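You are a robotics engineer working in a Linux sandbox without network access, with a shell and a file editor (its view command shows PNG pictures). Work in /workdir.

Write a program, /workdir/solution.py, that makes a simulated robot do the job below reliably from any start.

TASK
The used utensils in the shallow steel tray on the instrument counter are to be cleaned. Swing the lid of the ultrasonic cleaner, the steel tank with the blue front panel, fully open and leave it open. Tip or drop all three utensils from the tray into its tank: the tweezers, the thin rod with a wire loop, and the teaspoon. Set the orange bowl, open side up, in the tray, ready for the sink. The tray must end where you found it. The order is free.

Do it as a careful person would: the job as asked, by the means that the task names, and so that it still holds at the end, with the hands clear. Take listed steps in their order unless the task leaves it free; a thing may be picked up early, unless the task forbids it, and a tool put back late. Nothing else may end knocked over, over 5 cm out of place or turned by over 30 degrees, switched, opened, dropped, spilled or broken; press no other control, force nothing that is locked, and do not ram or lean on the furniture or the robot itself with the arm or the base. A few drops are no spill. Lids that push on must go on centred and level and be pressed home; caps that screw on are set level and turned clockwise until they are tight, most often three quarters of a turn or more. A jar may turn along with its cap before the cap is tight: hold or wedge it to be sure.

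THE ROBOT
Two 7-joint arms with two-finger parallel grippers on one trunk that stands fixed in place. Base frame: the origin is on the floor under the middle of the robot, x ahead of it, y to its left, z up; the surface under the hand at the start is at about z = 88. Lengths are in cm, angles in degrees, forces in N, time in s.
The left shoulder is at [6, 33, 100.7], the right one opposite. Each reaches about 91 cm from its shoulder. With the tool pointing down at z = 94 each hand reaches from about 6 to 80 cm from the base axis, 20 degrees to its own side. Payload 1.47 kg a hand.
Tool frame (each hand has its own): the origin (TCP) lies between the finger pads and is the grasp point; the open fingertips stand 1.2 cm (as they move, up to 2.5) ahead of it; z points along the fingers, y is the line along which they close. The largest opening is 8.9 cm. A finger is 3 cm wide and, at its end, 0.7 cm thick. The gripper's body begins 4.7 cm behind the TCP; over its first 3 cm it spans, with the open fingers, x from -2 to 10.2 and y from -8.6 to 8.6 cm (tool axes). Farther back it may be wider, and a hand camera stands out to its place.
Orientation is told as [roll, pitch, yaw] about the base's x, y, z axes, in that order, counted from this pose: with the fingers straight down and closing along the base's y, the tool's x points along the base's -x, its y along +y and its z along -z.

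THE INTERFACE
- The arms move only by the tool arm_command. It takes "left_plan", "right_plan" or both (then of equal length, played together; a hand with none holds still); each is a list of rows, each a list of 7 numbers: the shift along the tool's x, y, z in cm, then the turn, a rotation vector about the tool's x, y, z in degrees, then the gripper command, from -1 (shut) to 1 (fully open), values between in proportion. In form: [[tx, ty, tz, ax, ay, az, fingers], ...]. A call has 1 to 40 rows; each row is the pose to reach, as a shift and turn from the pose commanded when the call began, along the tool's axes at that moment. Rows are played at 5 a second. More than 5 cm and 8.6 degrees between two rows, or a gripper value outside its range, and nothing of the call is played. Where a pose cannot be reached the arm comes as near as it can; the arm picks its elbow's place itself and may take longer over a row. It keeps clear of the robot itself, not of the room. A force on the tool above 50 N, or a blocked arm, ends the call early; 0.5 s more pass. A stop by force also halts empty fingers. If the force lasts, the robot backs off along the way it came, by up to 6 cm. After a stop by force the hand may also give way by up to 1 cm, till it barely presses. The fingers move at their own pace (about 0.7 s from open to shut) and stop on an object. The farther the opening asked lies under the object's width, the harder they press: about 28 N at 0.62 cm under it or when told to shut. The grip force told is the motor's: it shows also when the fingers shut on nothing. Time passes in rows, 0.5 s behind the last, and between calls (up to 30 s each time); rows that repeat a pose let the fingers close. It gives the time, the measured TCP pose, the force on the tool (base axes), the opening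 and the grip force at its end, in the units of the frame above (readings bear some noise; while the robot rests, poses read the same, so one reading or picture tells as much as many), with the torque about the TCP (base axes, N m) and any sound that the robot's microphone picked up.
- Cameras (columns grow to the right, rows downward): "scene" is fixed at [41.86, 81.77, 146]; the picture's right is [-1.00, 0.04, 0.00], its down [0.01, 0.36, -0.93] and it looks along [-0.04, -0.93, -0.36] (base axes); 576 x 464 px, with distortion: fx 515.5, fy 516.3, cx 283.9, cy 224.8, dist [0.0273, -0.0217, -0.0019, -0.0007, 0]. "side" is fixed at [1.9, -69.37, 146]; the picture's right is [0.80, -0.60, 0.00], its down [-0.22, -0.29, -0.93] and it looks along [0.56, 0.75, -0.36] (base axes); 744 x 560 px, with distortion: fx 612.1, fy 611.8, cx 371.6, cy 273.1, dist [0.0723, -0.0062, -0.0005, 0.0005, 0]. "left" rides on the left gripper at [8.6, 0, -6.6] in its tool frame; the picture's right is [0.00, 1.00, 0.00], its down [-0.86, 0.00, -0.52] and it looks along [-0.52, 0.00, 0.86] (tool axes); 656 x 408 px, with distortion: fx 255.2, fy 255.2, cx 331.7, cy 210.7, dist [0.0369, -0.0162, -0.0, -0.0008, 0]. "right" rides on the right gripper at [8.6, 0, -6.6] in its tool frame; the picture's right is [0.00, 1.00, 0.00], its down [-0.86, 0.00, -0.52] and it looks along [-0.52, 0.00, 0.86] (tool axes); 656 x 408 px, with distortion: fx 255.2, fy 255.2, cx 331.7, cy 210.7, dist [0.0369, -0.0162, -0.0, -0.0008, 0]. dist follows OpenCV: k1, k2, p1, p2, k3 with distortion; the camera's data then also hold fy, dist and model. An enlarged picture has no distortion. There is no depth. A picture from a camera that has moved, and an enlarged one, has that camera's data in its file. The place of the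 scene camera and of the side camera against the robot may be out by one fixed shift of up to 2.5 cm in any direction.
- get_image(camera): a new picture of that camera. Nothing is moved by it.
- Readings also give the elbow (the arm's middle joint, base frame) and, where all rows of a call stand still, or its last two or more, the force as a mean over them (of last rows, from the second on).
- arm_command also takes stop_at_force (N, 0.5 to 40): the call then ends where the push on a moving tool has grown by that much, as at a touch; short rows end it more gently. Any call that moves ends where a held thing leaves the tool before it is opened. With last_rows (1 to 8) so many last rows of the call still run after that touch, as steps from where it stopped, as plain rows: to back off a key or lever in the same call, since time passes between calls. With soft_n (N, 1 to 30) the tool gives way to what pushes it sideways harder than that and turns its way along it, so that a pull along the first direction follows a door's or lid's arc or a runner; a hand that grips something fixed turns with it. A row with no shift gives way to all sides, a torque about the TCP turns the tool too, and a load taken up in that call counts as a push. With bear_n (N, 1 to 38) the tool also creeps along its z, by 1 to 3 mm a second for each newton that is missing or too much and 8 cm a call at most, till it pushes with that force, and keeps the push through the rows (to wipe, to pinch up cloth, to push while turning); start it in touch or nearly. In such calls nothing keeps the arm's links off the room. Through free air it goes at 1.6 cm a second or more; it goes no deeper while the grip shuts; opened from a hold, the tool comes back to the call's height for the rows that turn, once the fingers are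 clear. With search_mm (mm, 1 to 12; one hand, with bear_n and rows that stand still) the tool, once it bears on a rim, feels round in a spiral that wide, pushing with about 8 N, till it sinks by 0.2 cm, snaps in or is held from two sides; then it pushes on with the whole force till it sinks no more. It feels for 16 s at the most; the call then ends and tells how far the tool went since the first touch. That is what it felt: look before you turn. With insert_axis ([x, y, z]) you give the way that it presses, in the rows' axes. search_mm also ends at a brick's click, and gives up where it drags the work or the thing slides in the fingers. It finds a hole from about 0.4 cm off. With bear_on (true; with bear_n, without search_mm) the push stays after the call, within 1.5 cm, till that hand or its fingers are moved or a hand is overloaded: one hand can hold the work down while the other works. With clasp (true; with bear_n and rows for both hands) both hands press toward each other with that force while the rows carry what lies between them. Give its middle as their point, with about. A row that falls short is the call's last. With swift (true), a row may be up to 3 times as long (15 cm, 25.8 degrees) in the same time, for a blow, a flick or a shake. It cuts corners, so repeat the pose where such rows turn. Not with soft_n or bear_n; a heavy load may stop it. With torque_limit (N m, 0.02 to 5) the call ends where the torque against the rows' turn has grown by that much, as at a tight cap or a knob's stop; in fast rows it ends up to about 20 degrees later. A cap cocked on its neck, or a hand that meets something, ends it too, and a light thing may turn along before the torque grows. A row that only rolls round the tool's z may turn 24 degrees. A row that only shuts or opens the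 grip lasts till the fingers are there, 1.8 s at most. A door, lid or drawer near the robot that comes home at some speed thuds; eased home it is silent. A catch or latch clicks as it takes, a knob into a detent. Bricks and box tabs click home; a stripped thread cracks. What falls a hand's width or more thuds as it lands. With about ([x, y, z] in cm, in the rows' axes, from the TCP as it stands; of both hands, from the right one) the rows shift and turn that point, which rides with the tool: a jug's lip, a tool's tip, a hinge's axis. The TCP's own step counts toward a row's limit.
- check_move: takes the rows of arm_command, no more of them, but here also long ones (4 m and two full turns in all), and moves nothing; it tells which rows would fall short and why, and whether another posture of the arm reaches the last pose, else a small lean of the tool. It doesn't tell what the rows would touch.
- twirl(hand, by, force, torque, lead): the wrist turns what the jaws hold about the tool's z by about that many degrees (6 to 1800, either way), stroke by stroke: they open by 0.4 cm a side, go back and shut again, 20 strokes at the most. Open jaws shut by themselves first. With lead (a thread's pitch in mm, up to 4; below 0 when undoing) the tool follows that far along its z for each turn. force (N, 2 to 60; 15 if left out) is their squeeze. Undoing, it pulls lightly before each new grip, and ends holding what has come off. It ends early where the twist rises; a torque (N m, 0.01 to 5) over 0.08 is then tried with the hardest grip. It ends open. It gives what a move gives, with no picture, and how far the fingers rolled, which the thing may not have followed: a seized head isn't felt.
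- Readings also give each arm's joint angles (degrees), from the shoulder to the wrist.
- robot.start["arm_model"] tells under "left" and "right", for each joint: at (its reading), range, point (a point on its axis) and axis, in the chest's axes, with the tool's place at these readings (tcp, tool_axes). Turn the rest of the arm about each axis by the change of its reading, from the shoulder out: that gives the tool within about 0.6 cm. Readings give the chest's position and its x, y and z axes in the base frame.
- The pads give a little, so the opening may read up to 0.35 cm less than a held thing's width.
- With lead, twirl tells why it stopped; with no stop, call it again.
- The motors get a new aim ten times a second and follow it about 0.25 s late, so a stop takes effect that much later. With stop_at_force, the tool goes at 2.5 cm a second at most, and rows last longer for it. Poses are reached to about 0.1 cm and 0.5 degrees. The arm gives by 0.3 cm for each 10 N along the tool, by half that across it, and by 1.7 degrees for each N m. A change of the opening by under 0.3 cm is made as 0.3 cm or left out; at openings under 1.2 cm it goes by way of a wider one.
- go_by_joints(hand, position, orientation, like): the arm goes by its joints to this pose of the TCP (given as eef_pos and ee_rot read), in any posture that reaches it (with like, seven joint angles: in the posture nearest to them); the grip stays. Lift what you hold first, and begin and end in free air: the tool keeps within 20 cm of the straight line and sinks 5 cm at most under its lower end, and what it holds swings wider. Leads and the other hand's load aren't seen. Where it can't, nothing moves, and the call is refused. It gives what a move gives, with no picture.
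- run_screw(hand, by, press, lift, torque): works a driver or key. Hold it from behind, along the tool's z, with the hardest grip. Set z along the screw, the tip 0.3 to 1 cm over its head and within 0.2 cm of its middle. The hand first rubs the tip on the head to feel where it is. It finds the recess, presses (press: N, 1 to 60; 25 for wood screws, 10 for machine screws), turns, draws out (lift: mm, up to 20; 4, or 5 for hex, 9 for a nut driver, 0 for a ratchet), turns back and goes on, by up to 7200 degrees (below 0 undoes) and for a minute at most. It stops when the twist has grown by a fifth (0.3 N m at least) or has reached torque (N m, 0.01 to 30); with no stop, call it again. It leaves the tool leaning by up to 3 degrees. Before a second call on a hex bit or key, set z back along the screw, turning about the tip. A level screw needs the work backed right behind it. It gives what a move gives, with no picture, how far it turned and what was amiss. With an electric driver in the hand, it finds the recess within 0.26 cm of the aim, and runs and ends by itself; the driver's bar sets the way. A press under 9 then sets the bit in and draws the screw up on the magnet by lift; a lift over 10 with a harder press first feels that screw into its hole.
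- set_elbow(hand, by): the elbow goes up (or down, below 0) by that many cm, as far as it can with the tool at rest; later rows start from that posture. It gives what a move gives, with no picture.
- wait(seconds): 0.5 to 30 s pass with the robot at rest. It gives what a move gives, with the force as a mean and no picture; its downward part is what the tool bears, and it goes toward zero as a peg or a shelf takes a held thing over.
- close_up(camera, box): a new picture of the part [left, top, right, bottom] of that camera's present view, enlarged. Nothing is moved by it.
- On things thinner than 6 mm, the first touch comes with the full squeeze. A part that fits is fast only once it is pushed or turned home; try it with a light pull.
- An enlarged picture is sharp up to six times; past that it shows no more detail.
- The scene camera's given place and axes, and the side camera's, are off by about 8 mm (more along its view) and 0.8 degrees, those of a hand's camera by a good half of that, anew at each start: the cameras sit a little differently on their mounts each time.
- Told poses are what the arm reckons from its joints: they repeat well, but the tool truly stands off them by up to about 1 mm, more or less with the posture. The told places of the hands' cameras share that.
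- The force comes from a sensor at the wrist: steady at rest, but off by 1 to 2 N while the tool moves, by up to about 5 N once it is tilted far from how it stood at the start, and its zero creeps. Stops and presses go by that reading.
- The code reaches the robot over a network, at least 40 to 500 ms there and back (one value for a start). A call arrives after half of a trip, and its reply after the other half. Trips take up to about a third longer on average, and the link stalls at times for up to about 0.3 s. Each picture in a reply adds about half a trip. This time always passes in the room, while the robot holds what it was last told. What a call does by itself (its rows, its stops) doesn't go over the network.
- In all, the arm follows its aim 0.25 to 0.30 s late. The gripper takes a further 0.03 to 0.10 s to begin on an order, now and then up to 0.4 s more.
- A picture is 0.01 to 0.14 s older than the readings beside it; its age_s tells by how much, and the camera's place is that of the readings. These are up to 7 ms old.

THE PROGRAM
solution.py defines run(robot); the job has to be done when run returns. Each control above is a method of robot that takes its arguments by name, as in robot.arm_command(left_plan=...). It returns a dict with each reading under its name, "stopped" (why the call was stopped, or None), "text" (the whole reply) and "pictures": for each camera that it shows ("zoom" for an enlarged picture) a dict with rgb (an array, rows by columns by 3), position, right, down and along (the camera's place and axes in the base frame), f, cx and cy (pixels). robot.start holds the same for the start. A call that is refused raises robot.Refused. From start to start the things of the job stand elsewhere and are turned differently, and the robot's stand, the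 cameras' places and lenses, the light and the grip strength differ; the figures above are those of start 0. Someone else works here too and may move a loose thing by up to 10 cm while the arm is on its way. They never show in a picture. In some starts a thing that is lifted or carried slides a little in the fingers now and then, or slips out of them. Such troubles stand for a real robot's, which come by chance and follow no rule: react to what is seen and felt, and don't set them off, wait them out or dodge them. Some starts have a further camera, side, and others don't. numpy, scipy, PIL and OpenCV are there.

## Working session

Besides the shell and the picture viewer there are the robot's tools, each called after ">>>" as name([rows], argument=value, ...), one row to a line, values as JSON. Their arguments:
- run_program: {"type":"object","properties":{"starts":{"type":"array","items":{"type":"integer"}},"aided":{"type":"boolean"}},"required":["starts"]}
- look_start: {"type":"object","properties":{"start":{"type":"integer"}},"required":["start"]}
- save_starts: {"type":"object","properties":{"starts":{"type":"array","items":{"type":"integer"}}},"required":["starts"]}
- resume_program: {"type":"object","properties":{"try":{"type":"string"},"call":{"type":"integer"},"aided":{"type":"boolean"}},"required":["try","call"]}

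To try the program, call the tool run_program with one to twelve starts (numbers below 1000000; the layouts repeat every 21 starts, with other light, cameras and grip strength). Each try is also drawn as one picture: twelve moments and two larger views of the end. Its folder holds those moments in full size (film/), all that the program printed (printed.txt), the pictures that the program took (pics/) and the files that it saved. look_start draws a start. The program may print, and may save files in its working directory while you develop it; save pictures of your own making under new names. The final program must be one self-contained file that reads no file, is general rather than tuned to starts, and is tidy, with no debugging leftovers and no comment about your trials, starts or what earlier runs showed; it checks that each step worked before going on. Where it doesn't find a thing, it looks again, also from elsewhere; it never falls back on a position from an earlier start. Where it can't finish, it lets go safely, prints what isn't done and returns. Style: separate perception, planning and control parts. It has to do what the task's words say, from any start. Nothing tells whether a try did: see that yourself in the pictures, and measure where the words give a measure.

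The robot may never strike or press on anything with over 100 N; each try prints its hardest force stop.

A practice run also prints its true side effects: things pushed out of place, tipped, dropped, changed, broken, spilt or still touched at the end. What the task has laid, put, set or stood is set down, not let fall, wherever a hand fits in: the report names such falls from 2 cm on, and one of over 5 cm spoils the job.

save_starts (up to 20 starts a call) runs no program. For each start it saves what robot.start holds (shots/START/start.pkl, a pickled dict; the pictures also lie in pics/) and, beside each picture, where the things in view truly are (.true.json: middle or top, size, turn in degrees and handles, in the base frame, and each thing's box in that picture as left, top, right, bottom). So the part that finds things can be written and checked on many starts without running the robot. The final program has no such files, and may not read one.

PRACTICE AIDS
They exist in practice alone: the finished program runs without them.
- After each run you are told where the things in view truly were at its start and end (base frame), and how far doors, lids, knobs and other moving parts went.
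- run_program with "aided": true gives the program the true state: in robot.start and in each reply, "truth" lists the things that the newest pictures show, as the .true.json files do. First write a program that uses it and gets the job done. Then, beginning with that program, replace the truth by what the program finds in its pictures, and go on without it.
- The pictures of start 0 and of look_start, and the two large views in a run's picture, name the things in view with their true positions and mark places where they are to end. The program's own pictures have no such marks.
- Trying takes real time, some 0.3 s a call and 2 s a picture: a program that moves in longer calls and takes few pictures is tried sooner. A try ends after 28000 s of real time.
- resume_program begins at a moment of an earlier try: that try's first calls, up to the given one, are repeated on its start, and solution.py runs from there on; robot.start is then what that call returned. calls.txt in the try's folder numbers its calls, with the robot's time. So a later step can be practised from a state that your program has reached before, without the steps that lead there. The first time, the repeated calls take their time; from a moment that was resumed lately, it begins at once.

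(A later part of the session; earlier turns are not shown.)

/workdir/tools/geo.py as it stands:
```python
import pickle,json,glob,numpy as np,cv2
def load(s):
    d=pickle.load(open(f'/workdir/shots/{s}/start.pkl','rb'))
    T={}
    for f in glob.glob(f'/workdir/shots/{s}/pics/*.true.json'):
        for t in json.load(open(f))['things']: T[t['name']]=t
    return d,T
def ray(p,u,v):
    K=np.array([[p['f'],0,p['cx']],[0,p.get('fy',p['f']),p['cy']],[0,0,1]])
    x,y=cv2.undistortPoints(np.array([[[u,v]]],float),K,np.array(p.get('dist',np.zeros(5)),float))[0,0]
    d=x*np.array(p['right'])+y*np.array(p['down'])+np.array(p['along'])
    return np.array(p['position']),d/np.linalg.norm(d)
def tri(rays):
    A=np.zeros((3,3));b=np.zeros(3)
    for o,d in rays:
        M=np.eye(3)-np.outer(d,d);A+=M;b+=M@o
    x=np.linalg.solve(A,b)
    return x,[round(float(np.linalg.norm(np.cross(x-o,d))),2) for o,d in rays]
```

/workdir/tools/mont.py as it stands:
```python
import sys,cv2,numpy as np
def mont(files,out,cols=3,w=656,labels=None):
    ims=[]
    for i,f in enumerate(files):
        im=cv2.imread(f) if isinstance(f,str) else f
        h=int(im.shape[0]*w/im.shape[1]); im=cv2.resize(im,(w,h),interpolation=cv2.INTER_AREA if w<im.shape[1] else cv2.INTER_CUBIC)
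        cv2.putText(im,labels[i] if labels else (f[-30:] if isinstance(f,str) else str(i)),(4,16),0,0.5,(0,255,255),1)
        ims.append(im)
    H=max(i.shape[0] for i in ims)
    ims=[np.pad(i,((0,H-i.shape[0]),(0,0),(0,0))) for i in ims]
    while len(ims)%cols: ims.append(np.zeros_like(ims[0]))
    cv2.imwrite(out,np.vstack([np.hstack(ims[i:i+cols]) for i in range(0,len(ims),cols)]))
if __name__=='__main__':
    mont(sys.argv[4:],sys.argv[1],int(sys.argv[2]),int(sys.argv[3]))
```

>>> run_program(starts=[21,24,28,39], aided=true)

```text
start 21: the program crashed; ended at 166 s after 122 calls; force stops 0; side effects: used tweezers was dropped, not set down; picture: runs/010_start21/film.png
truly, at the start (base frame, cm): ultrasonic cleaner lid middle [57.9, -5.0, 106.5], turned to -0.0 degrees (shut 0.0, open 100.0); used tweezers middle [36.5, -5.0, 88.8], turned 93.0 degrees; ultrasonic cleaner middle [58.0, -5.0, 97.0], turned -90.0 degrees; used extractor middle [31.5, -5.0, 88.7], turned 93.0 degrees; teaspoon middle [29.5, -5.0, 89.1], turned 90.0 degrees; orange mask bowl middle [38.6, 15.1, 90.6], turned -147.0 degrees; used instrument tray middle [34.0, -5.0, 89.2], turned 90.0 degrees; ultrasonic cleaner minutes dial middle [48.7, 3.0, 93.0], turned to 0.0 degrees (shut 0.0, open 120.0); ultrasonic cleaner start button middle [49.6, -14.0, 93.0], slid to -0.0 (shut 0.0, open 0.2)
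truly, at the end (base frame, cm): ultrasonic cleaner lid middle [68.0, -5.0, 115.1], turned to 100.0 degrees (shut 0.0, open 100.0); used tweezers middle [35.3, -7.9, 88.9], turned 140.0 degrees; ultrasonic cleaner middle [58.0, -5.0, 97.0], turned -90.0 degrees; used extractor middle [30.8, -5.0, 88.7], turned 87.0 degrees; teaspoon middle [29.3, -5.0, 89.1], turned 90.0 degrees; orange mask bowl middle [38.6, 15.1, 90.6], turned -147.0 degrees; used instrument tray middle [34.0, -5.0, 89.2], turned 90.0 degrees; ultrasonic cleaner start button middle [49.6, -14.0, 93.0], slid to -0.0 (shut 0.0, open 0.2); ultrasonic cleaner minutes dial middle [48.6, 3.0, 93.0], turned to 0.0 degrees (shut 0.0, open 120.0); tweezers pouch middle [41.0, 39.0, 88.5], turned -90.0 degrees; extractor pouch middle [41.0, 50.0, 88.5], turned -86.0 degrees; pouch sealer seconds dial middle [49.5, 57.3, 93.8], turned to 0.0 degrees (shut 0.0, open 120.0); measuring jug middle [64.6, 20.6, 95.5], turned -170.0 degrees; ultrasonic cleaner cord middle [77.4, -4.8, 91.3]; sponge middle [75.0, -22.0, 89.6]
truly, parts that move: ultrasonic cleaner lid turns from 0 (shut) to 100 (open) degrees: -0 at the start, -0 to 100 on the way, 100 at the end; ultrasonic cleaner minutes dial turns from 0 (shut) to 120 (open) degrees: 0 at the start, 0 to 0 on the way, 0 at the end; ultrasonic cleaner start button slides from 0 (shut) to 2 (open) mm: -0 at the start, -0 to -0 on the way, -0 at the end; pouch sealer seconds dial turns from 0 (shut) to 120 (open) degrees: 0 at the start, 0 to 0 on the way, 0 at the end; tap spout turns from 0 (shut) to 60 (open) degrees: 0 at the start, 0 to 0 on the way, 0 at the end; instrument counter tray door turns from 0 (shut) to 100 (open) degrees: 0 at the start, 0 to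 0 on the way, 0 at the end
trouble the right hand fell short of a pose tweezers [ 36.48  -5.02 111.48]
trouble the right hand fell short of a pose tweezers [ 35.51  -4.4  112.24]
trouble the right hand fell short of a pose tweezers [ 35.43  -4.53 112.26]
trouble the right hand fell short of a pose tweezers [ 35.42  -4.84 112.26]
trouble the right hand fell short of a pose tweezers [ 37.59  -5.3  112.08]
trouble the right hand fell short of a pose tweezers [ 35.08  -8.05 113.38]
Traceback (most recent call last):
  File "solution.py", line 787, in run
    _run(_Spy(robot))
    ~~~~^^^^^^^^^^^^^
  File "solution.py", line 713, in run
    travel(arms,U,p.pose.backed(7),tall,5)
    ~~~~~~^^^^^^^^^^^^^^^^^^^^^^^^^^^^^^^^
  File "solution.py", line 664, in travel
    arms.move(hand,route,gap,**pace)
    ~~~~~~~~~^^^^^^^^^^^^^^^^^^^^^^^
  File "solution.py", line 623, in move
    self.move_together({hand: route}, **pace)
    ~~~~~~~~~~~~~~~~~~^^^^^^^^^^^^^^^^^^^^^^^
  File "solution.py", line 615, in move_together
    stopped = self._play({hand: densify(hand, self.pose(hand), route, step, step_angle)
  File "solution.py", line 594, in _play
    self._check_arrival(hand, poses[:first + self.MAX_ROWS][-1])
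    ~~~~~~~~~~~~~~~~~~~^^^^^^^^^^^^^^^^^^^^^^^^^^^^^^^^^^^^^^^^^
  File "solution.py", line 600, in _check_arrival
    raise Trouble(f"the {hand} hand fell short of a pose")
<run_path>.Trouble: the right hand fell short of a pose

start 24: the program ran to its end; ended at 202 s after 127 calls; force stops 0; side effects: none; picture: runs/010_start24/film.png
truly, at the start (base frame, cm): ultrasonic cleaner lid middle [58.2, -0.1, 106.5], turned to -0.0 degrees (shut 0.0, open 100.0); used tweezers middle [36.5, -5.0, 88.8], turned 93.0 degrees; ultrasonic cleaner middle [58.2, -0.3, 97.0], turned -161.0 degrees; used extractor middle [31.5, -5.0, 88.7], turned 93.0 degrees; teaspoon middle [29.5, -5.0, 89.1], turned 90.0 degrees; orange mask bowl middle [40.7, 24.7, 90.6], turned -164.0 degrees; used instrument tray middle [34.0, -5.0, 89.2], turned 90.0 degrees; ultrasonic cleaner start button middle [46.9, 4.7, 93.0], slid to -0.0 (shut 0.0, open 0.2)
truly, at the end (base frame, cm): ultrasonic cleaner lid middle [61.5, -9.7, 115.1], turned to 100.0 degrees (shut 0.0, open 100.0); used tweezers middle [59.3, -2.6, 97.8], turned -139.0 degrees; ultrasonic cleaner middle [58.2, -0.3, 97.0], turned -161.0 degrees; used extractor middle [58.2, -0.2, 97.7], turned -164.0 degrees; teaspoon middle [57.7, 1.1, 98.1], turned -170.0 degrees; orange mask bowl middle [40.1, 17.1, 90.6], turned -166.0 degrees; used instrument tray middle [33.0, -5.3, 89.2], turned 90.0 degrees; ultrasonic cleaner start button middle [46.9, 4.7, 93.0], slid to -0.0 (shut 0.0, open 0.2); ultrasonic cleaner minutes dial middle [62.7, 11.2, 93.0], turned to 0.0 degrees (shut 0.0, open 120.0); ultrasonic cleaner cord middle [72.5, -7.7, 92.9]; measuring jug middle [64.6, 20.6, 95.5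], turned -170.0 degrees
truly, parts that move: ultrasonic cleaner lid turns from 0 (shut) to 100 (open) degrees: -0 at the start, -0 to 100 on the way, 100 at the end; ultrasonic cleaner start button slides from 0 (shut) to 2 (open) mm: -0 at the start, -0 to -0 on the way, -0 at the end; ultrasonic cleaner minutes dial turns from 0 (shut) to 120 (open) degrees: 0 at the start, 0 to 0 on the way, 0 at the end; pouch sealer seconds dial turns from 0 (shut) to 120 (open) degrees: 0 at the start, 0 to 0 on the way, 0 at the end; disinfectant spray trigger turns from 0 (shut) to 20 (open) degrees: -0 at the start, -0 to -0 on the way, -0 at the end; instrument counter tray door turns from 0 (shut) to 100 (open) degrees: 0 at the start, 0 to 0 on the way, 0 at the end; instrument counter pouch top drawer slides from 0 (shut) to 368 (open) mm: 0 at the start, 0 to 0 on the way, 0 at the end; instrument counter pouch second drawer slides from 0 (shut) to 368 (open) mm: 0 at the start, 0 to 0 on the way, 0 at the end
trouble a move was stopped: stopped in row 5 (left hand): the held thing left the tool; the commanded pose is now the measured one rod [ 32.33  -5.03 106.62]

start 28: the program crashed; ended at 65 s after 32 calls; force stops 0; side effects: sonic is still touched; picture: runs/010_start28/film.png
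truly, at the start (base frame, cm): ultrasonic cleaner lid middle [51.6, -8.3, 106.5], turned to -0.0 degrees (shut 0.0, open 100.0); used tweezers middle [36.5, -5.0, 88.8], turned 93.0 degrees; ultrasonic cleaner middle [51.7, -8.3, 97.0], turned -91.0 degrees; used extractor middle [31.5, -5.0, 88.7], turned 93.0 degrees; teaspoon middle [29.5, -5.0, 89.1], turned 90.0 degrees; orange mask bowl middle [32.7, 20.6, 90.6], turned -151.0 degrees; used instrument tray middle [34.0, -5.0, 89.2], turned 90.0 degrees; ultrasonic cleaner minutes dial middle [42.5, -0.2, 93.0], turned to 0.0 degrees (shut 0.0, open 120.0); ultrasonic cleaner start button middle [43.2, -17.2, 93.0], slid to -0.0 (shut 0.0, open 0.2)
truly, at the end (base frame, cm): ultrasonic cleaner lid middle [61.7, -8.4, 115.1], turned to 100.0 degrees (shut 0.0, open 100.0); used tweezers middle [36.5, -5.0, 88.8], turned 93.0 degrees; ultrasonic cleaner middle [51.7, -8.3, 97.0], turned -91.0 degrees; used extractor middle [31.5, -5.0, 88.7], turned 93.0 degrees; teaspoon middle [29.5, -5.0, 89.1], turned 90.0 degrees; orange mask bowl middle [32.7, 20.6, 90.6], turned -151.0 degrees; used instrument tray middle [34.0, -5.0, 89.2], turned 90.0 degrees; ultrasonic cleaner minutes dial middle [42.5, -0.2, 93.0], turned to 0.0 degrees (shut 0.0, open 120.0); ultrasonic cleaner start button middle [43.2, -17.2, 93.0], slid to -0.0 (shut 0.0, open 0.2); ultrasonic cleaner cord middle [72.6, -6.7, 92.6]; measuring jug middle [64.6, 20.6, 95.5], turned -170.0 degrees; tweezers pouch middle [41.0, 39.0, 88.5], turned -90.0 degrees; extractor pouch middle [41.0, 50.0, 88.5], turned -86.0 degrees; pouch sealer seconds dial middle [49.5, 57.3, 93.8], turned to 0.0 degrees (shut 0.0, open 120.0); sponge middle [75.0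, -22.0, 89.6]
truly, parts that move: ultrasonic cleaner lid turns from 0 (shut) to 100 (open) degrees: -0 at the start, -0 to 100 on the way, 100 at the end; ultrasonic cleaner minutes dial turns from 0 (shut) to 120 (open) degrees: 0 at the start, 0 to 0 on the way, 0 at the end; ultrasonic cleaner start button slides from 0 (shut) to 2 (open) mm: -0 at the start, -0 to -0 on the way, -0 at the end; pouch sealer seconds dial turns from 0 (shut) to 120 (open) degrees: 0 at the start, 0 to 0 on the way, 0 at the end; tap spout turns from 0 (shut) to 60 (open) degrees: 0 at the start, 0 to 0 on the way, 0 at the end
Traceback (most recent call last):
  File "solution.py", line 787, in run
    _run(_Spy(robot))
    ~~~~^^^^^^^^^^^^^
  File "solution.py", line 713, in run
    travel(arms,U,p.pose.backed(7),tall,5)
    ~~~~~~^^^^^^^^^^^^^^^^^^^^^^^^^^^^^^^^
  File "solution.py", line 664, in travel
    arms.move(hand,route,gap,**pace)
    ~~~~~~~~~^^^^^^^^^^^^^^^^^^^^^^^
  File "solution.py", line 623, in move
    self.move_together({hand: route}, **pace)
    ~~~~~~~~~~~~~~~~~~^^^^^^^^^^^^^^^^^^^^^^^
  File "solution.py", line 615, in move_together
    stopped = self._play({hand: densify(hand, self.pose(hand), route, step, step_angle)
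  File "solution.py", line 594, in _play
    self._check_arrival(hand, poses[:first + self.MAX_ROWS][-1])
    ~~~~~~~~~~~~~~~~~~~^^^^^^^^^^^^^^^^^^^^^^^^^^^^^^^^^^^^^^^^^
  File "solution.py", line 600, in _check_arrival
    raise Trouble(f"the {hand} hand fell short of a pose")
<run_path>.Trouble: the right hand fell short of a pose

start 39: the program ran to its end; ended at 168 s after 112 calls; force stops 0; side effects: none; picture: runs/010_start39/film.png
truly, at the start (base frame, cm): ultrasonic cleaner lid middle [58.9, -1.5, 106.5], turned to -0.0 degrees (shut 0.0, open 100.0); used tweezers middle [36.5, -5.0, 88.8], turned 93.0 degrees; ultrasonic cleaner middle [59.0, -1.3, 97.0], turned -12.0 degrees; used extractor middle [31.5, -5.0, 88.7], turned 93.0 degrees; teaspoon middle [29.5, -5.0, 89.1], turned 90.0 degrees; orange mask bowl middle [37.2, 24.0, 90.6], turned 61.0 degrees; used instrument tray middle [34.0, -5.0, 89.2], turned 90.0 degrees; ultrasonic cleaner minutes dial middle [49.2, -8.8, 93.0], turned to 0.0 degrees (shut 0.0, open 120.0); tap spout middle [70.7, -59.0, 113.0], turned to 0.0 degrees (shut 0.0, open 60.0); ultrasonic cleaner start button middle [66.0, -11.4, 93.0], slid to -0.0 (shut 0.0, open 0.2)
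truly, at the end (base frame, cm): ultrasonic cleaner lid middle [61.0, 8.4, 115.1], turned to 100.0 degrees (shut 0.0, open 100.0); used tweezers middle [59.5, -1.1, 97.8], turned -12.0 degrees; ultrasonic cleaner middle [59.0, -1.3, 97.0], turned -12.0 degrees; used extractor middle [59.0, -2.0, 97.7], turned -16.0 degrees; teaspoon middle [58.7, -3.6, 98.1], turned -25.0 degrees; orange mask bowl middle [33.8, -5.2, 91.0], turned 61.0 degrees; used instrument tray middle [34.0, -5.0, 89.2], turned 90.0 degrees; ultrasonic cleaner minutes dial middle [49.2, -8.8, 93.0], turned to 0.0 degrees (shut 0.0, open 120.0); ultrasonic cleaner cord middle [72.8, 2.7, 94.5]; measuring jug middle [64.6, 20.6, 95.5], turned -170.0 degrees
truly, parts that move: ultrasonic cleaner lid turns from 0 (shut) to 100 (open) degrees: -0 at the start, -0 to 100 on the way, 100 at the end; ultrasonic cleaner minutes dial turns from 0 (shut) to 120 (open) degrees: 0 at the start, 0 to 0 on the way, 0 at the end; tap spout turns from 0 (shut) to 60 (open) degrees: 0 at the start, 0 to 0 on the way, 0 at the end; ultrasonic cleaner start button slides from 0 (shut) to 2 (open) mm: -0 at the start, -0 to -0 on the way, -0 at the end; pouch sealer seconds dial turns from 0 (shut) to 120 (open) degrees: 0 at the start, 0 to 0 on the way, 0 at the end; disinfectant spray trigger turns from 0 (shut) to 20 (open) degrees: -0 at the start, -0 to -0 on the way, -0 at the end; instrument counter tray door turns from 0 (shut) to 100 (open) degrees: 0 at the start, 0 to 0 on the way, 0 at the end; instrument counter pouch top drawer slides from 0 (shut) to 368 (open) mm: 0 at the start, 0 to 0 on the way, 0 at the end
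```

```bash
cd /workdir && grep -v "get_image" runs/010_start21/log.txt | cut -c1-260 | sed -n 12,62p; echo ======; grep -v "get_image" runs/010_start28/log.txt | cut -c1-300 | tail -14
```

```text
  #7 11.6 r 12 [30.06, -40.06, 126.11] [-0.1, 0.3, -89.9] F [-0.2, 0.1, 0.0] g 8.9 q [68, -46, -31, 90, -28, 128, -63] 
plan left 0 65 right 0 -9
  #8 15.8 l 14 [47.37, -0.29, 112.57] [-0.3, 65.2, 140.9] F [-1.6, 1.3, 0.0] g 5.47 q [34, -19, -2, 144, -29, -12, 25] 
  #11 19.5 l 14 [52.29, -4.37, 109.63] [0.0, 64.7, 141.1] F [-1.4, 1.5, 0.6] g 5.47 q [14, -4, 22, 135, -13, -17, 12] 
  #12 20.9 l 2 [52.25, -4.37, 109.62] [0.9, 64.8, 141.9] F [-1.8, -0.6, 0.4] g 2.72 q [14, -4, 21, 135, -14, -17, 14] 
knob gap 2.72
  #13 24.5 l 10 [57.46, -4.34, 118.08] [27.3, 29.2, 162.5] F [-0.9, 1.3, -4.8] g 2.72 q [72, 11, -48, 87, 37, 58, -10] 
      truth ultrasonic cleaner lid [59.9, -5.0, 112.1] None None 40.1
  #14 28.0 r 13 [42.96, -17.9, 115.38] [0.5, 74.8, -159.9] F [-0.3, 0.2, 0.1] g 0.0 q [11, -51, -4, 164, -53, -12, 46] 
      truth ultrasonic cleaner lid [59.9, -5.0, 112.2] None None 40.3
  #17 33.6 r 24 [52.88, -14.85, 114.07] [-0.7, 75.1, -161.0] F [-0.1, 0.0, 0.0] g 0.0 q [-18, -26, 26, 151, -34, -30, 38] 
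      truth ultrasonic cleaner lid [59.9, -5.0, 112.2] None None 40.4
entry False
  #18 34.9 l 2 [57.5, -4.41, 118.11] [27.3, 29.1, 162.1] F [-0.5, 0.6, -0.1] g 5.47 q [71, 11, -48, 86, 37, 58, -11] 
      truth ultrasonic cleaner lid [59.7, -5.0, 112.0] None None 38.7
  #19 35.9 l 2 [56.1, -1.56, 121.96] [27.3, 29.1, 162.1] F [-0.7, 0.3, 0.0] g 5.47 q [72, 6, -48, 85, 32, 62, -8] 
      truth ultrasonic cleaner lid [59.7, -5.0, 112.0] None None 38.8
  #20 42.0 l 25 [29.98, 39.95, 126.08] [0.1, -0.1, 90.1] F [-0.1, -0.3, -0.1] g 5.47 q [71, -48, -30, 90, -29, 130, -60] 
      truth ultrasonic cleaner lid [59.7, -5.0, 112.0] None None 38.9
  #21 49.1 r 33 [64.63, -14.69, 120.24] [0.7, 74.9, -160.2] F [-0.2, -0.2, 0.0] g 0.0 q [-10, -5, 18, 123, -40, -17, 38] 
      truth ultrasonic cleaner lid [67.9, -5.0, 115.1] None None 99.9
push False
  #22 53.0 r 23 [65.96, -14.86, 120.14] [0.7, 75.0, -160.2] F [-1.1, 0.3, -0.2] g 0.0 q [-11, -3, 19, 121, -39, -17, 35] stopped in row 16 (right hand): the force on the tool changed by as much as was asked; the commanded pose now lies on the row's line, as fa
      truth ultrasonic cleaner lid [68.0, -5.0, 115.1] None None 100.0
push end True [-0.01 -0.08  0.15]
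  #23 54.3 r 3 [58.66, -17.45, 122.28] [-0.8, 75.4, -161.4] F [0.3, 0.0, -0.2] g 0.0 q [5, -16, -3, 126, -76, -17, 70] 
lid 100.0
  #26 57.0 r 7 [36.03, -15.98, 126.02] [0.8, 44.7, -165.6] F [-0.3, 0.2, -0.2] g 8.9 q [-44, -38, 32, 94, -143, -75, 160] 
  #29 60.2 r 12 [33.99, -6.27, 104.98] [-0.1, 0.1, -90.0] F [0.2, -0.5, -0.3] g 8.9 q [-83, -26, 104, 90, -154, -84, 109] 
pinches [('tweezers', 0.4), ('rod', np.float64(-0.52)), ('teaspoon', -0.11)]
pinch tweezers 2.0 [0. 0. 0.] (-87.0, array([ 7.39330460e-23, -1.20741827e-06,  0.00000000e+00]))
  #32 63.4 r 3 [36.43, -4.94, 97.89] [-0.2, 0.2, -86.8] F [-0.1, -0.3, 0.1] g 4.99 q [-92, -32, 112, 94, -150, -76, 102] 
  #35 65.0 r 4 [36.52, -5.0, 94.3] [0.3, 0.0, -86.8] F [0.0, -0.1, 0.1] g 1.98 q [-91, -34, 112, 98, -148, -71, 100] 
  #36 67.0 r 7 [36.55, -4.99, 91.32] [0.3, 0.0, -87.3] F [0.0, -0.1, 0.2] g 1.98 q [-92, -34, 115, 101, -146, -66, 100] 
  #37 69.0 r 10 [36.51, -4.95, 90.93] [-0.1, 0.2, -87.3] F [-0.5, -0.2, 0.8] g 1.98 q [-93, -35, 115, 101, -145, -66, 99] stopped in row 7 (right hand): the force on the tool changed by as much as was asked; the commanded pose now lies on the row's line, as fa
touch True [0.01 0.05 0.08]
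  #38 69.8 r 1 [36.52, -4.98, 91.04] [-0.1, 0.3, -87.3] F [-0.1, -0.2, 0.1] g 1.98 q [-93, -35, 115, 101, -145, -67, 99] 
  #39 71.0 r 2 [36.52, -4.96, 91.04] [-0.3, -0.2, -87.3] F [0.0, 0.0, 0.0] g 0.99 q [-93, -35, 115, 101, -145, -67, 99] 
gap 0.99
  #40 72.6 r 5 [36.49, -4.99, 95.02] [-0.3, -0.1, -87.3] F [0.0, -0.2, -0.1] g 0.99 q [-91, -34, 111, 97, -147, -73, 100] 
      truth used tweezers [36.5, -5.0, 92.8] 93.0 0 None
  #41 74.8 r 18 [36.48, -5.02, 111.48] [-0.2, -0.2, -87.2] F [0.2, 0.2, 0.0] g 0.99 q [-114, -24, 140, 66, -165, -95, 118]  ('right hand out of reach, approached as far as the arm can', 'row 7 (row 7: joint 6 at its end (1 is at the shoulder); short by 0.4 cm 
      truth used tweezers [36.5, -5.1, 109.2] 93.0 0 None
TROUBLE the right hand fell short of a pose
  #44 76.2 r 3 [34.0, -6.47, 104.83] [-0.1, 0.2, -89.7] F [0.2, -0.2, 0.2] g 8.83 q [-102, -15, 136, 89, -169, -80, 123]  ('heard', 'thud')
      truth used tweezers [35.4, -4.4, 88.9] 46.0 90 None
      truth used extractor [31.0, -5.0, 88.7] 88.0 0 None
pinches [('tweezers', 0.4), ('rod', np.float64(-1.14)), ('teaspoon', -0.75)]
pinch tweezers 2.0 [0. 0. 0.] (-134.0, array([ 5.22785582e-23, -8.53773646e-07,  0.00000000e+00]))
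  #47 80.5 r 6 [35.44, -4.33, 97.77] [0.1, 0.1, -134.3] F [0.1, 0.4, -0.3] g 5.06 q [-90, -30, 114, 94, -152, -74, 153] 
  #50 82.2 r 4 [35.41, -4.43, 94.32] [0.1, 0.0, -133.8] F [-0.1, -0.1, 0.2] g 1.95 q [-89, -33, 112, 99, -148, -70, 149] 
======
  #20 42.1 l 24 [30.2, 40.05, 126.12] [-0.3, 0.1, 89.6] F [0.2, 0.1, 0.1] g 5.53 q [73, -48, -30, 90, -30, 130, -60] 
  #21 49.4 r 33 [58.01, -18.16, 120.3] [0.2, 75.3, -161.7] F [1.5, -0.6, 1.9] g 0.0 q [9, -19, -3, 137, -42, -17, 37] 
      truth ultrasonic cleaner lid [61.6, -8.4, 115.1] None None 99.9
push False
  #22 53.7 r 25 [59.47, -18.22, 120.18] [-0.4, 74.9, -162.2] F [0.7, -0.5, 1.6] g 0.0 q [11, -16, -6, 134, -43, -17, 37] stopped in row 19 (right hand): the force on the tool changed by as much as was asked; the commanded pose now lies on the row's line, as far along as the tool got ('stopped in row
      truth ultrasonic cleaner lid [61.7, -8.4, 115.1] None None 100.0
push end True [-0.04 -0.01  0.12]
  #23 54.9 r 3 [52.24, -20.64, 122.16] [-0.3, 74.9, -162.1] F [1.6, -0.8, 1.2] g 0.0 q [25, -34, -18, 144, -50, -7, 38] 
lid 100.0
  #26 57.7 r 5 [36.04, -16.09, 126.05] [0.0, 45.1, -165.8] F [1.0, -0.8, 1.0] g 8.84 q [46, -50, -3, 127, -25, 64, 32] 
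  #29 61.0 r 12 [33.94, -6.34, 105.04] [0.0, 0.1, -90.2] F [-0.2, -0.2, -0.2] g 8.87 q [73, -20, -25, 122, -8, 77, -38] 
pinches [('tweezers', 0.01), ('rod', np.float64(-0.52)), ('teaspoon', -0.11)]
pinch tweezers 2.0 [0. 0. 0.] (-87.0, array([ 7.39330460e-23, -1.20741827e-06,  0.00000000e+00]))
  #32 65.0 r 5 [36.65, -4.54, 100.13] [6.0, 1.7, -87.5] F [-14.1, -8.1, 33.4] g 5.29 q [72, -17, -25, 128, -11, 62, -40] 
```

```bash
cd /workdir && grep -v "get_image" runs/010_start24/log.txt | cut -c1-220 | grep -n -A22 "bowl plan"; grep -v "get_image" runs/010_start24/log.txt | cut -c1-220 | grep -E "^(gap|touch|pinch |down|TROU)|truth (used|tea)"
```

```text
123:bowl plan left 195 -90
124-  #107 174.4 r 1 [29.95, -40.01, 126.01] [-0.1, -0.1, -89.9] F [0.2, 0.0, 0.5] g 5.51 q [50, -40, -28, 92, -21, 123, -74] 
125-  #108 177.4 l 11 [35.21, 23.27, 102.7] [-12.2, 0.4, 105.0] F [-0.2, -0.3, -0.1] g 8.89 q [22, -43, 2, 146, -7, 67, -50] 
126-  #111 179.9 l 6 [34.43, 22.99, 97.67] [-12.3, -0.4, 105.1] F [0.0, -0.2, 0.1] g 3.56 q [22, -43, 3, 154, -7, 60, -48] 
127-      truth orange mask bowl [40.0, 17.3, 90.6] -166.0 0 None
128-  #112 182.4 l 9 [35.2, 23.21, 93.68] [-11.6, 0.0, 105.1] F [0.0, -0.2, 0.1] g 3.56 q [21, -39, 2, 158, -8, 52, -48] 
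129-      truth orange mask bowl [40.1, 17.1, 90.6] -166.0 0 None
130-bowl touch False
131-  #113 183.9 l 2 [35.21, 23.22, 93.69] [-11.6, 0.0, 105.1] F [0.0, -0.3, 0.1] g 0.0 q [21, -39, 2, 158, -8, 52, -48] 
132-bowl gap 0.0
133-  #116 186.4 l 5 [35.23, 23.23, 96.98] [-12.0, 0.2, 104.8] F [0.2, -0.1, -0.2] g 0.0 q [22, -41, 1, 154, -7, 58, -49] 
134-  #119 191.0 l 16 [28.62, -6.47, 96.91] [-12.0, -0.1, 104.8] F [-0.1, -0.5, 0.2] g 0.0 q [30, -5, 35, 122, -10, 60, -6] 
135-  #122 196.3 l 20 [28.55, -6.44, 93.17] [-12.0, -0.1, 105.3] F [0.0, -0.3, 0.2] g 0.0 q [30, -2, 35, 126, -13, 54, -2] 
136-bowl down False [ 0.01  0.02 -0.94]
137-  #123 197.8 l 2 [28.56, -6.48, 93.3] [-11.9, 0.0, 105.3] F [0.5, -0.8, 2.6] g 3.6 q [30, -2, 35, 126, -13, 55, -2] 
138-      truth used instrument tray [33.0, -5.3, 89.2] 90.0 0 None
139-  #124 199.5 l 5 [27.45, -6.68, 98.04] [-12.0, -0.1, 105.3] F [0.3, -0.3, -0.1] g 3.6 q [30, -6, 35, 122, -9, 62, -5] 
140-  #125 201.1 l 4 [34.0, -4.28, 107.04] [0.0, 0.0, 89.6] F [-0.1, -0.4, 0.0] g 8.89 q [26, -3, 26, 103, 1, 80, -38] 
      truth used tweezers [36.5, -5.0, 88.8] 93.0 0 None
      truth used extractor [31.5, -5.0, 88.7] 93.0 0 None
      truth teaspoon [29.5, -5.0, 89.1] 90.0 0 None
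      truth used instrument tray [34.0, -5.0, 89.2] 90.0 0 None
pinch tweezers 2.0 [0. 0. 0.] (92.99999999999999, array([ 5.22785582e-23, -8.53773646e-07,  0.00000000e+00]))
touch True [ 0.   -0.06  0.05]
gap 1.01
      truth used tweezers [36.5, -5.0, 92.9] 93.0 0 None
      truth used tweezers [58.0, -0.4, 111.6] -159.0 19 None
      truth used tweezers [57.9, -0.4, 103.7] -159.0 19 None
down False 1.01
      truth used tweezers [58.5, -0.8, 97.8] -157.0 0 None
pinch teaspoon 1.25 [0.1  0.04 0.46] (89.99999999999999, array([1.2246468e-15, 2.0000000e+01, 0.0000000e+00]))
touch True [ 0.11 -0.02  0.14]
      truth used extractor [32.3, -5.1, 88.7] 85.0 0 None
      truth teaspoon [30.0, -5.1, 89.4] 79.0 68 None
gap 0.32
      truth teaspoon [31.4, -5.0, 93.1] 79.0 68 None
      truth teaspoon [57.7, 0.1, 112.4] -171.0 81 None
      truth teaspoon [57.7, 0.0, 104.4] -171.0 81 None
down False 0.32
      truth teaspoon [57.8, 0.6, 98.1] -170.0 13 None
pinch rod 1.6 [0.   0.   0.01] (85.0, array([ 5.22785582e-23, -8.53773646e-07,  0.00000000e+00]))
touch True [ 0.02 -0.07  0.05]
      truth used extractor [32.3, -5.1, 88.7] 85.0 1 None
gap 0.61
      truth used extractor [32.3, -5.1, 92.6] 85.0 1 None
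      truth used extractor [32.3, -5.1, 88.7] 85.0 0 None
TROUBLE a move was stopped: stopped in row 5 (left hand): the held thing left the tool; the commanded pose is now the measured one
pinch rod 1.6 [0.   0.   0.01] (85.0, array([ 5.22785582e-23, -8.53773646e-07,  0.00000000e+00]))
touch True [0.12 0.02 0.05]
gap 0.61
      truth used extractor [32.4, -5.1, 92.7] 85.0 0 None
      truth used extractor [58.2, -0.2, 112.0] -160.0 12 None
      truth used extractor [58.2, -0.2, 104.0] -160.0 12 None
down False 0.61
      truth used tweezers [59.3, -2.6, 97.8] -139.0 0 None
      truth used extractor [58.2, -0.2, 97.7] -164.0 180 None
      truth teaspoon [57.7, 1.1, 98.1] -170.0 13 None
      truth used instrument tray [33.0, -5.3, 89.2] 90.0 0 None
```

```bash
cd /workdir && grep -v "get_image" runs/010_start39/log.txt | cut -c1-200 | grep -A24 "bowl plan"; grep -v "get_image" runs/010_start39/log.txt | cut -c1-220 | grep -E "^(gap|touch|down|TROU)|truth (used|tea)"; cat > tools/shots.py <<'E'
import pickle,glob,numpy as np,cv2,sys
sys.path.insert(0,'/workdir/tools')
from mont import mont
def shots(pat): 
    out=[]
    for f in sorted(glob.glob(f'/workdir/runs/{pat}/shots.pkl')):
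        for s in pickle.load(open(f,'rb')): s['run']=f.split('/')[-2];out.append(s)
    return out
if __name__=='__main__':
    S=[s for s in shots(sys.argv[1]) if s['tag'] in sys.argv[2].split(',')]
    mont([np.ascontiguousarray(s['pic']['rgb'][:,:,::-1]) for s in S],'/workdir/v/a.png',int(sys.argv[3]),int(sys.argv[4]),[s['run'][4:]+' '+s['tag'] for s in S])
E
python tools/shots.py 010_start39 knob,entry,pushed,open,tray,prepinch,bowl,bowlgrip,bowlup,bowlover,end 4 440
```

```text
bowl plan left 210 -90
  #92 145.2 r 12 [30.01, -40.04, 125.96] [-0.2, 0.4, -90.2] F [0.2, 0.2, 0.0] g 8.88 q [49, -40, -28, 92, -20, 122, -75] 
  #93 147.6 l 9 [32.29, 21.21, 102.69] [-12.0, 0.0, 120.2] F [-0.4, -0.7, 0.5] g 8.88 q [32, -44, 0, 146, -11, 73, -25] 
  #96 149.6 l 6 [31.61, 20.64, 97.65] [-12.0, 0.1, 120.1] F [-0.1, -0.3, 0.3] g 3.56 q [32, -44, 1, 154, -11, 65, -23] 
  #97 152.0 l 9 [32.27, 21.26, 93.68] [-11.8, 0.0, 119.6] F [-0.4, -0.6, 0.5] g 3.56 q [31, -41, 0, 159, -12, 57, -23] 
bowl touch False
  #98 153.4 l 2 [32.3, 21.27, 93.74] [-12.3, 0.1, 119.6] F [1.0, -0.2, 2.4] g 0.6 q [31, -42, 0, 159, -12, 57, -23] 
bowl gap 0.6
  #101 155.2 l 5 [32.29, 21.09, 96.99] [-11.6, -0.1, 120.1] F [-0.3, -0.6, -0.5] g 0.6 q [31, -43, 0, 154, -11, 64, -24] 
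      truth orange mask bowl [37.1, 23.8, 93.8] 61.0 2 None
  #104 159.0 l 15 [29.15, -7.82, 96.97] [-11.9, 0.1, 120.1] F [-0.3, -0.6, -0.4] g 0.6 q [39, 1, 27, 116, -14, 65, 12] 
      truth orange mask bowl [33.9, -5.2, 93.7] 61.0 2 None
  #107 163.0 l 20 [29.09, -7.81, 94.36] [-11.9, 0.0, 120.1] F [-0.4, -0.2, -0.3] g 0.6 q [39, 2, 27, 119, -15, 61, 14] stopped in row 16 (left hand): the force on the tool changed by as much as was as
      truth orange mask bowl [33.9, -5.1, 91.2] 61.0 2 None
bowl down True [-0.01  0.02  0.25]
  #108 164.2 l 2 [29.1, -7.78, 94.35] [-12.3, -0.3, 120.1] F [-0.5, -0.4, 0.3] g 3.6 q [39, 2, 27, 118, -15, 62, 14] 
      truth orange mask bowl [33.8, -5.2, 91.0] 61.0 0 None
  #109 165.8 l 5 [28.12, -8.32, 99.23] [-12.2, -0.3, 120.1] F [-0.5, -0.3, 0.0] g 3.6 q [40, 0, 28, 113, -13, 69, 12] 
  #110 167.6 l 5 [34.06, -4.16, 107.05] [0.0, 0.2, 89.6] F [-0.2, -0.5, -0.1] g 8.88 q [33, -3, 19, 103, 1, 80, -38] 
      truth used tweezers [36.5, -5.0, 88.8] 93.0 0 None
      truth used extractor [31.5, -5.0, 88.7] 93.0 0 None
      truth teaspoon [29.5, -5.0, 89.1] 90.0 0 None
      truth used instrument tray [34.0, -5.0, 89.2] 90.0 0 None
touch True [0.   0.01 0.15]
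gap 1.0
      truth used tweezers [36.4, -4.9, 92.8] 93.0 0 None
      truth used tweezers [59.5, -1.4, 111.9] -12.0 12 None
      truth used tweezers [59.3, -1.3, 104.1] -12.0 12 None
down False 1.0
      truth used tweezers [59.5, -1.1, 97.8] -12.0 0 None
      truth used extractor [31.5, -5.0, 88.7] 93.0 2 None
touch True [0.12 0.02 0.23]
      truth used extractor [31.5, -5.0, 88.7] 93.0 0 None
      truth used extractor [32.5, -5.0, 88.7] 84.0 0 None
      truth teaspoon [30.0, -5.1, 89.4] 79.0 70 None
gap 0.33
      truth teaspoon [31.3, -5.1, 93.2] 79.0 70 None
      truth teaspoon [59.0, -2.8, 112.3] -23.0 80 None
      truth teaspoon [59.0, -2.7, 104.5] -23.0 80 None
down False 0.33
      truth teaspoon [58.7, -3.6, 98.1] -26.0 13 None
touch True [-0.03 -0.04  0.13]
gap 0.6
      truth used extractor [32.5, -5.0, 92.7] 84.0 0 None
      truth used extractor [58.8, -2.2, 111.9] -12.0 12 None
      truth used extractor [58.8, -2.3, 104.0] -13.0 12 None
down False 0.6
      truth used extractor [59.0, -2.0, 97.7] -16.0 0 None
      truth teaspoon [58.7, -3.6, 98.1] -25.0 13 None
```

View /workdir/v/a.png

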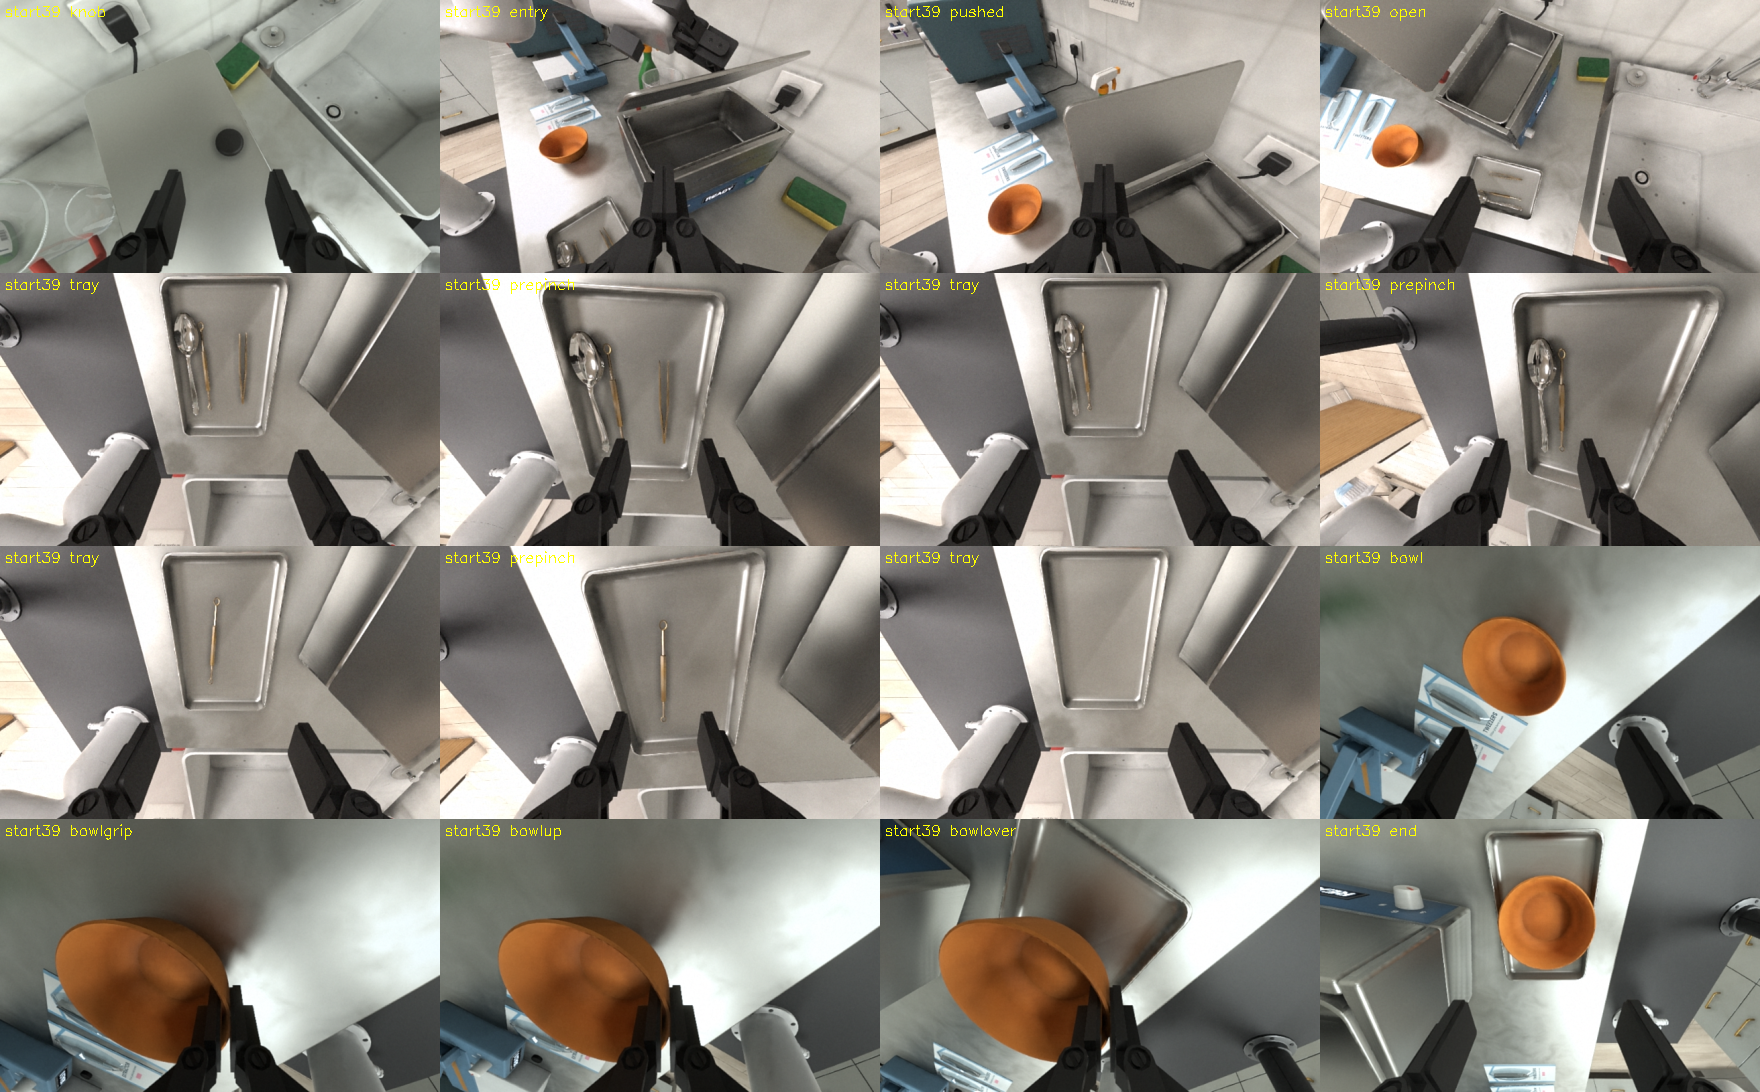

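```bash
cd /workdir && python - <<'E'
import sys;sys.path.insert(0,'tools')
from geo import load
import numpy as np,cv2
from scipy.spatial.transform import Rotation as Ro
from mont import mont
M=[];ims=[]
for s in range(40):
    d,T=load(s)
    for h in('left','right'):
        p=d['pictures'][h];R=Ro.from_euler('xyz',d[h+'_ee_rot'],degrees=True).as_matrix()@np.diag([-1.,1,-1])
        M.append([*(np.array(p['position'])-d[h+'_eef_pos'])@R,*(np.array(p['along'])@R),*(np.array(p['right'])@R),d[h+'_finger_gap'],p['f'],p['cx'],p['cy']])
M=np.array(M);print(M.mean(0).round(3));print(M.std(0).round(3));print({k:v for k,v in p.items() if k!='rgb'})
for s,h in((0,'left'),(3,'right'),(7,'left'),(11,'right'),(22,'left'),(33,'right')):
    im=load(s)[0]['pictures'][h]['rgb'][235:408,110:560,::-1]
    ims.append((255*(im/255.)**0.6).astype(np.uint8))
mont(ims,'v/a.png',2,900)
E
```

```text
[ 8.619e+00 -3.000e-02 -6.646e+00 -5.170e-01  0.000e+00  8.560e-01
  0.000e+00  1.000e+00 -0.000e+00  8.882e+00  2.552e+02  3.317e+02
  2.107e+02]
[0.032 0.015 0.058 0.001 0.001 0.    0.001 0.    0.001 0.008 0.    0.
 0.   ]
{'position': array([ 34.75, -33.09, 129.54]), 'right': array([0.0024, 1.    , 0.0028]), 'down': array([ 0.856 , -0.0035,  0.5171]), 'along': array([ 0.5171,  0.0011, -0.856 ]), 'f': 255.2, 'cx': 331.7, 'cy': 210.7, 'fy': 255.2, 'dist': array([ 0.0369, -0.0162, -0.    , -0.0008,  0.    ]), 'model': 'radial', 'age_s': 0.089}
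```

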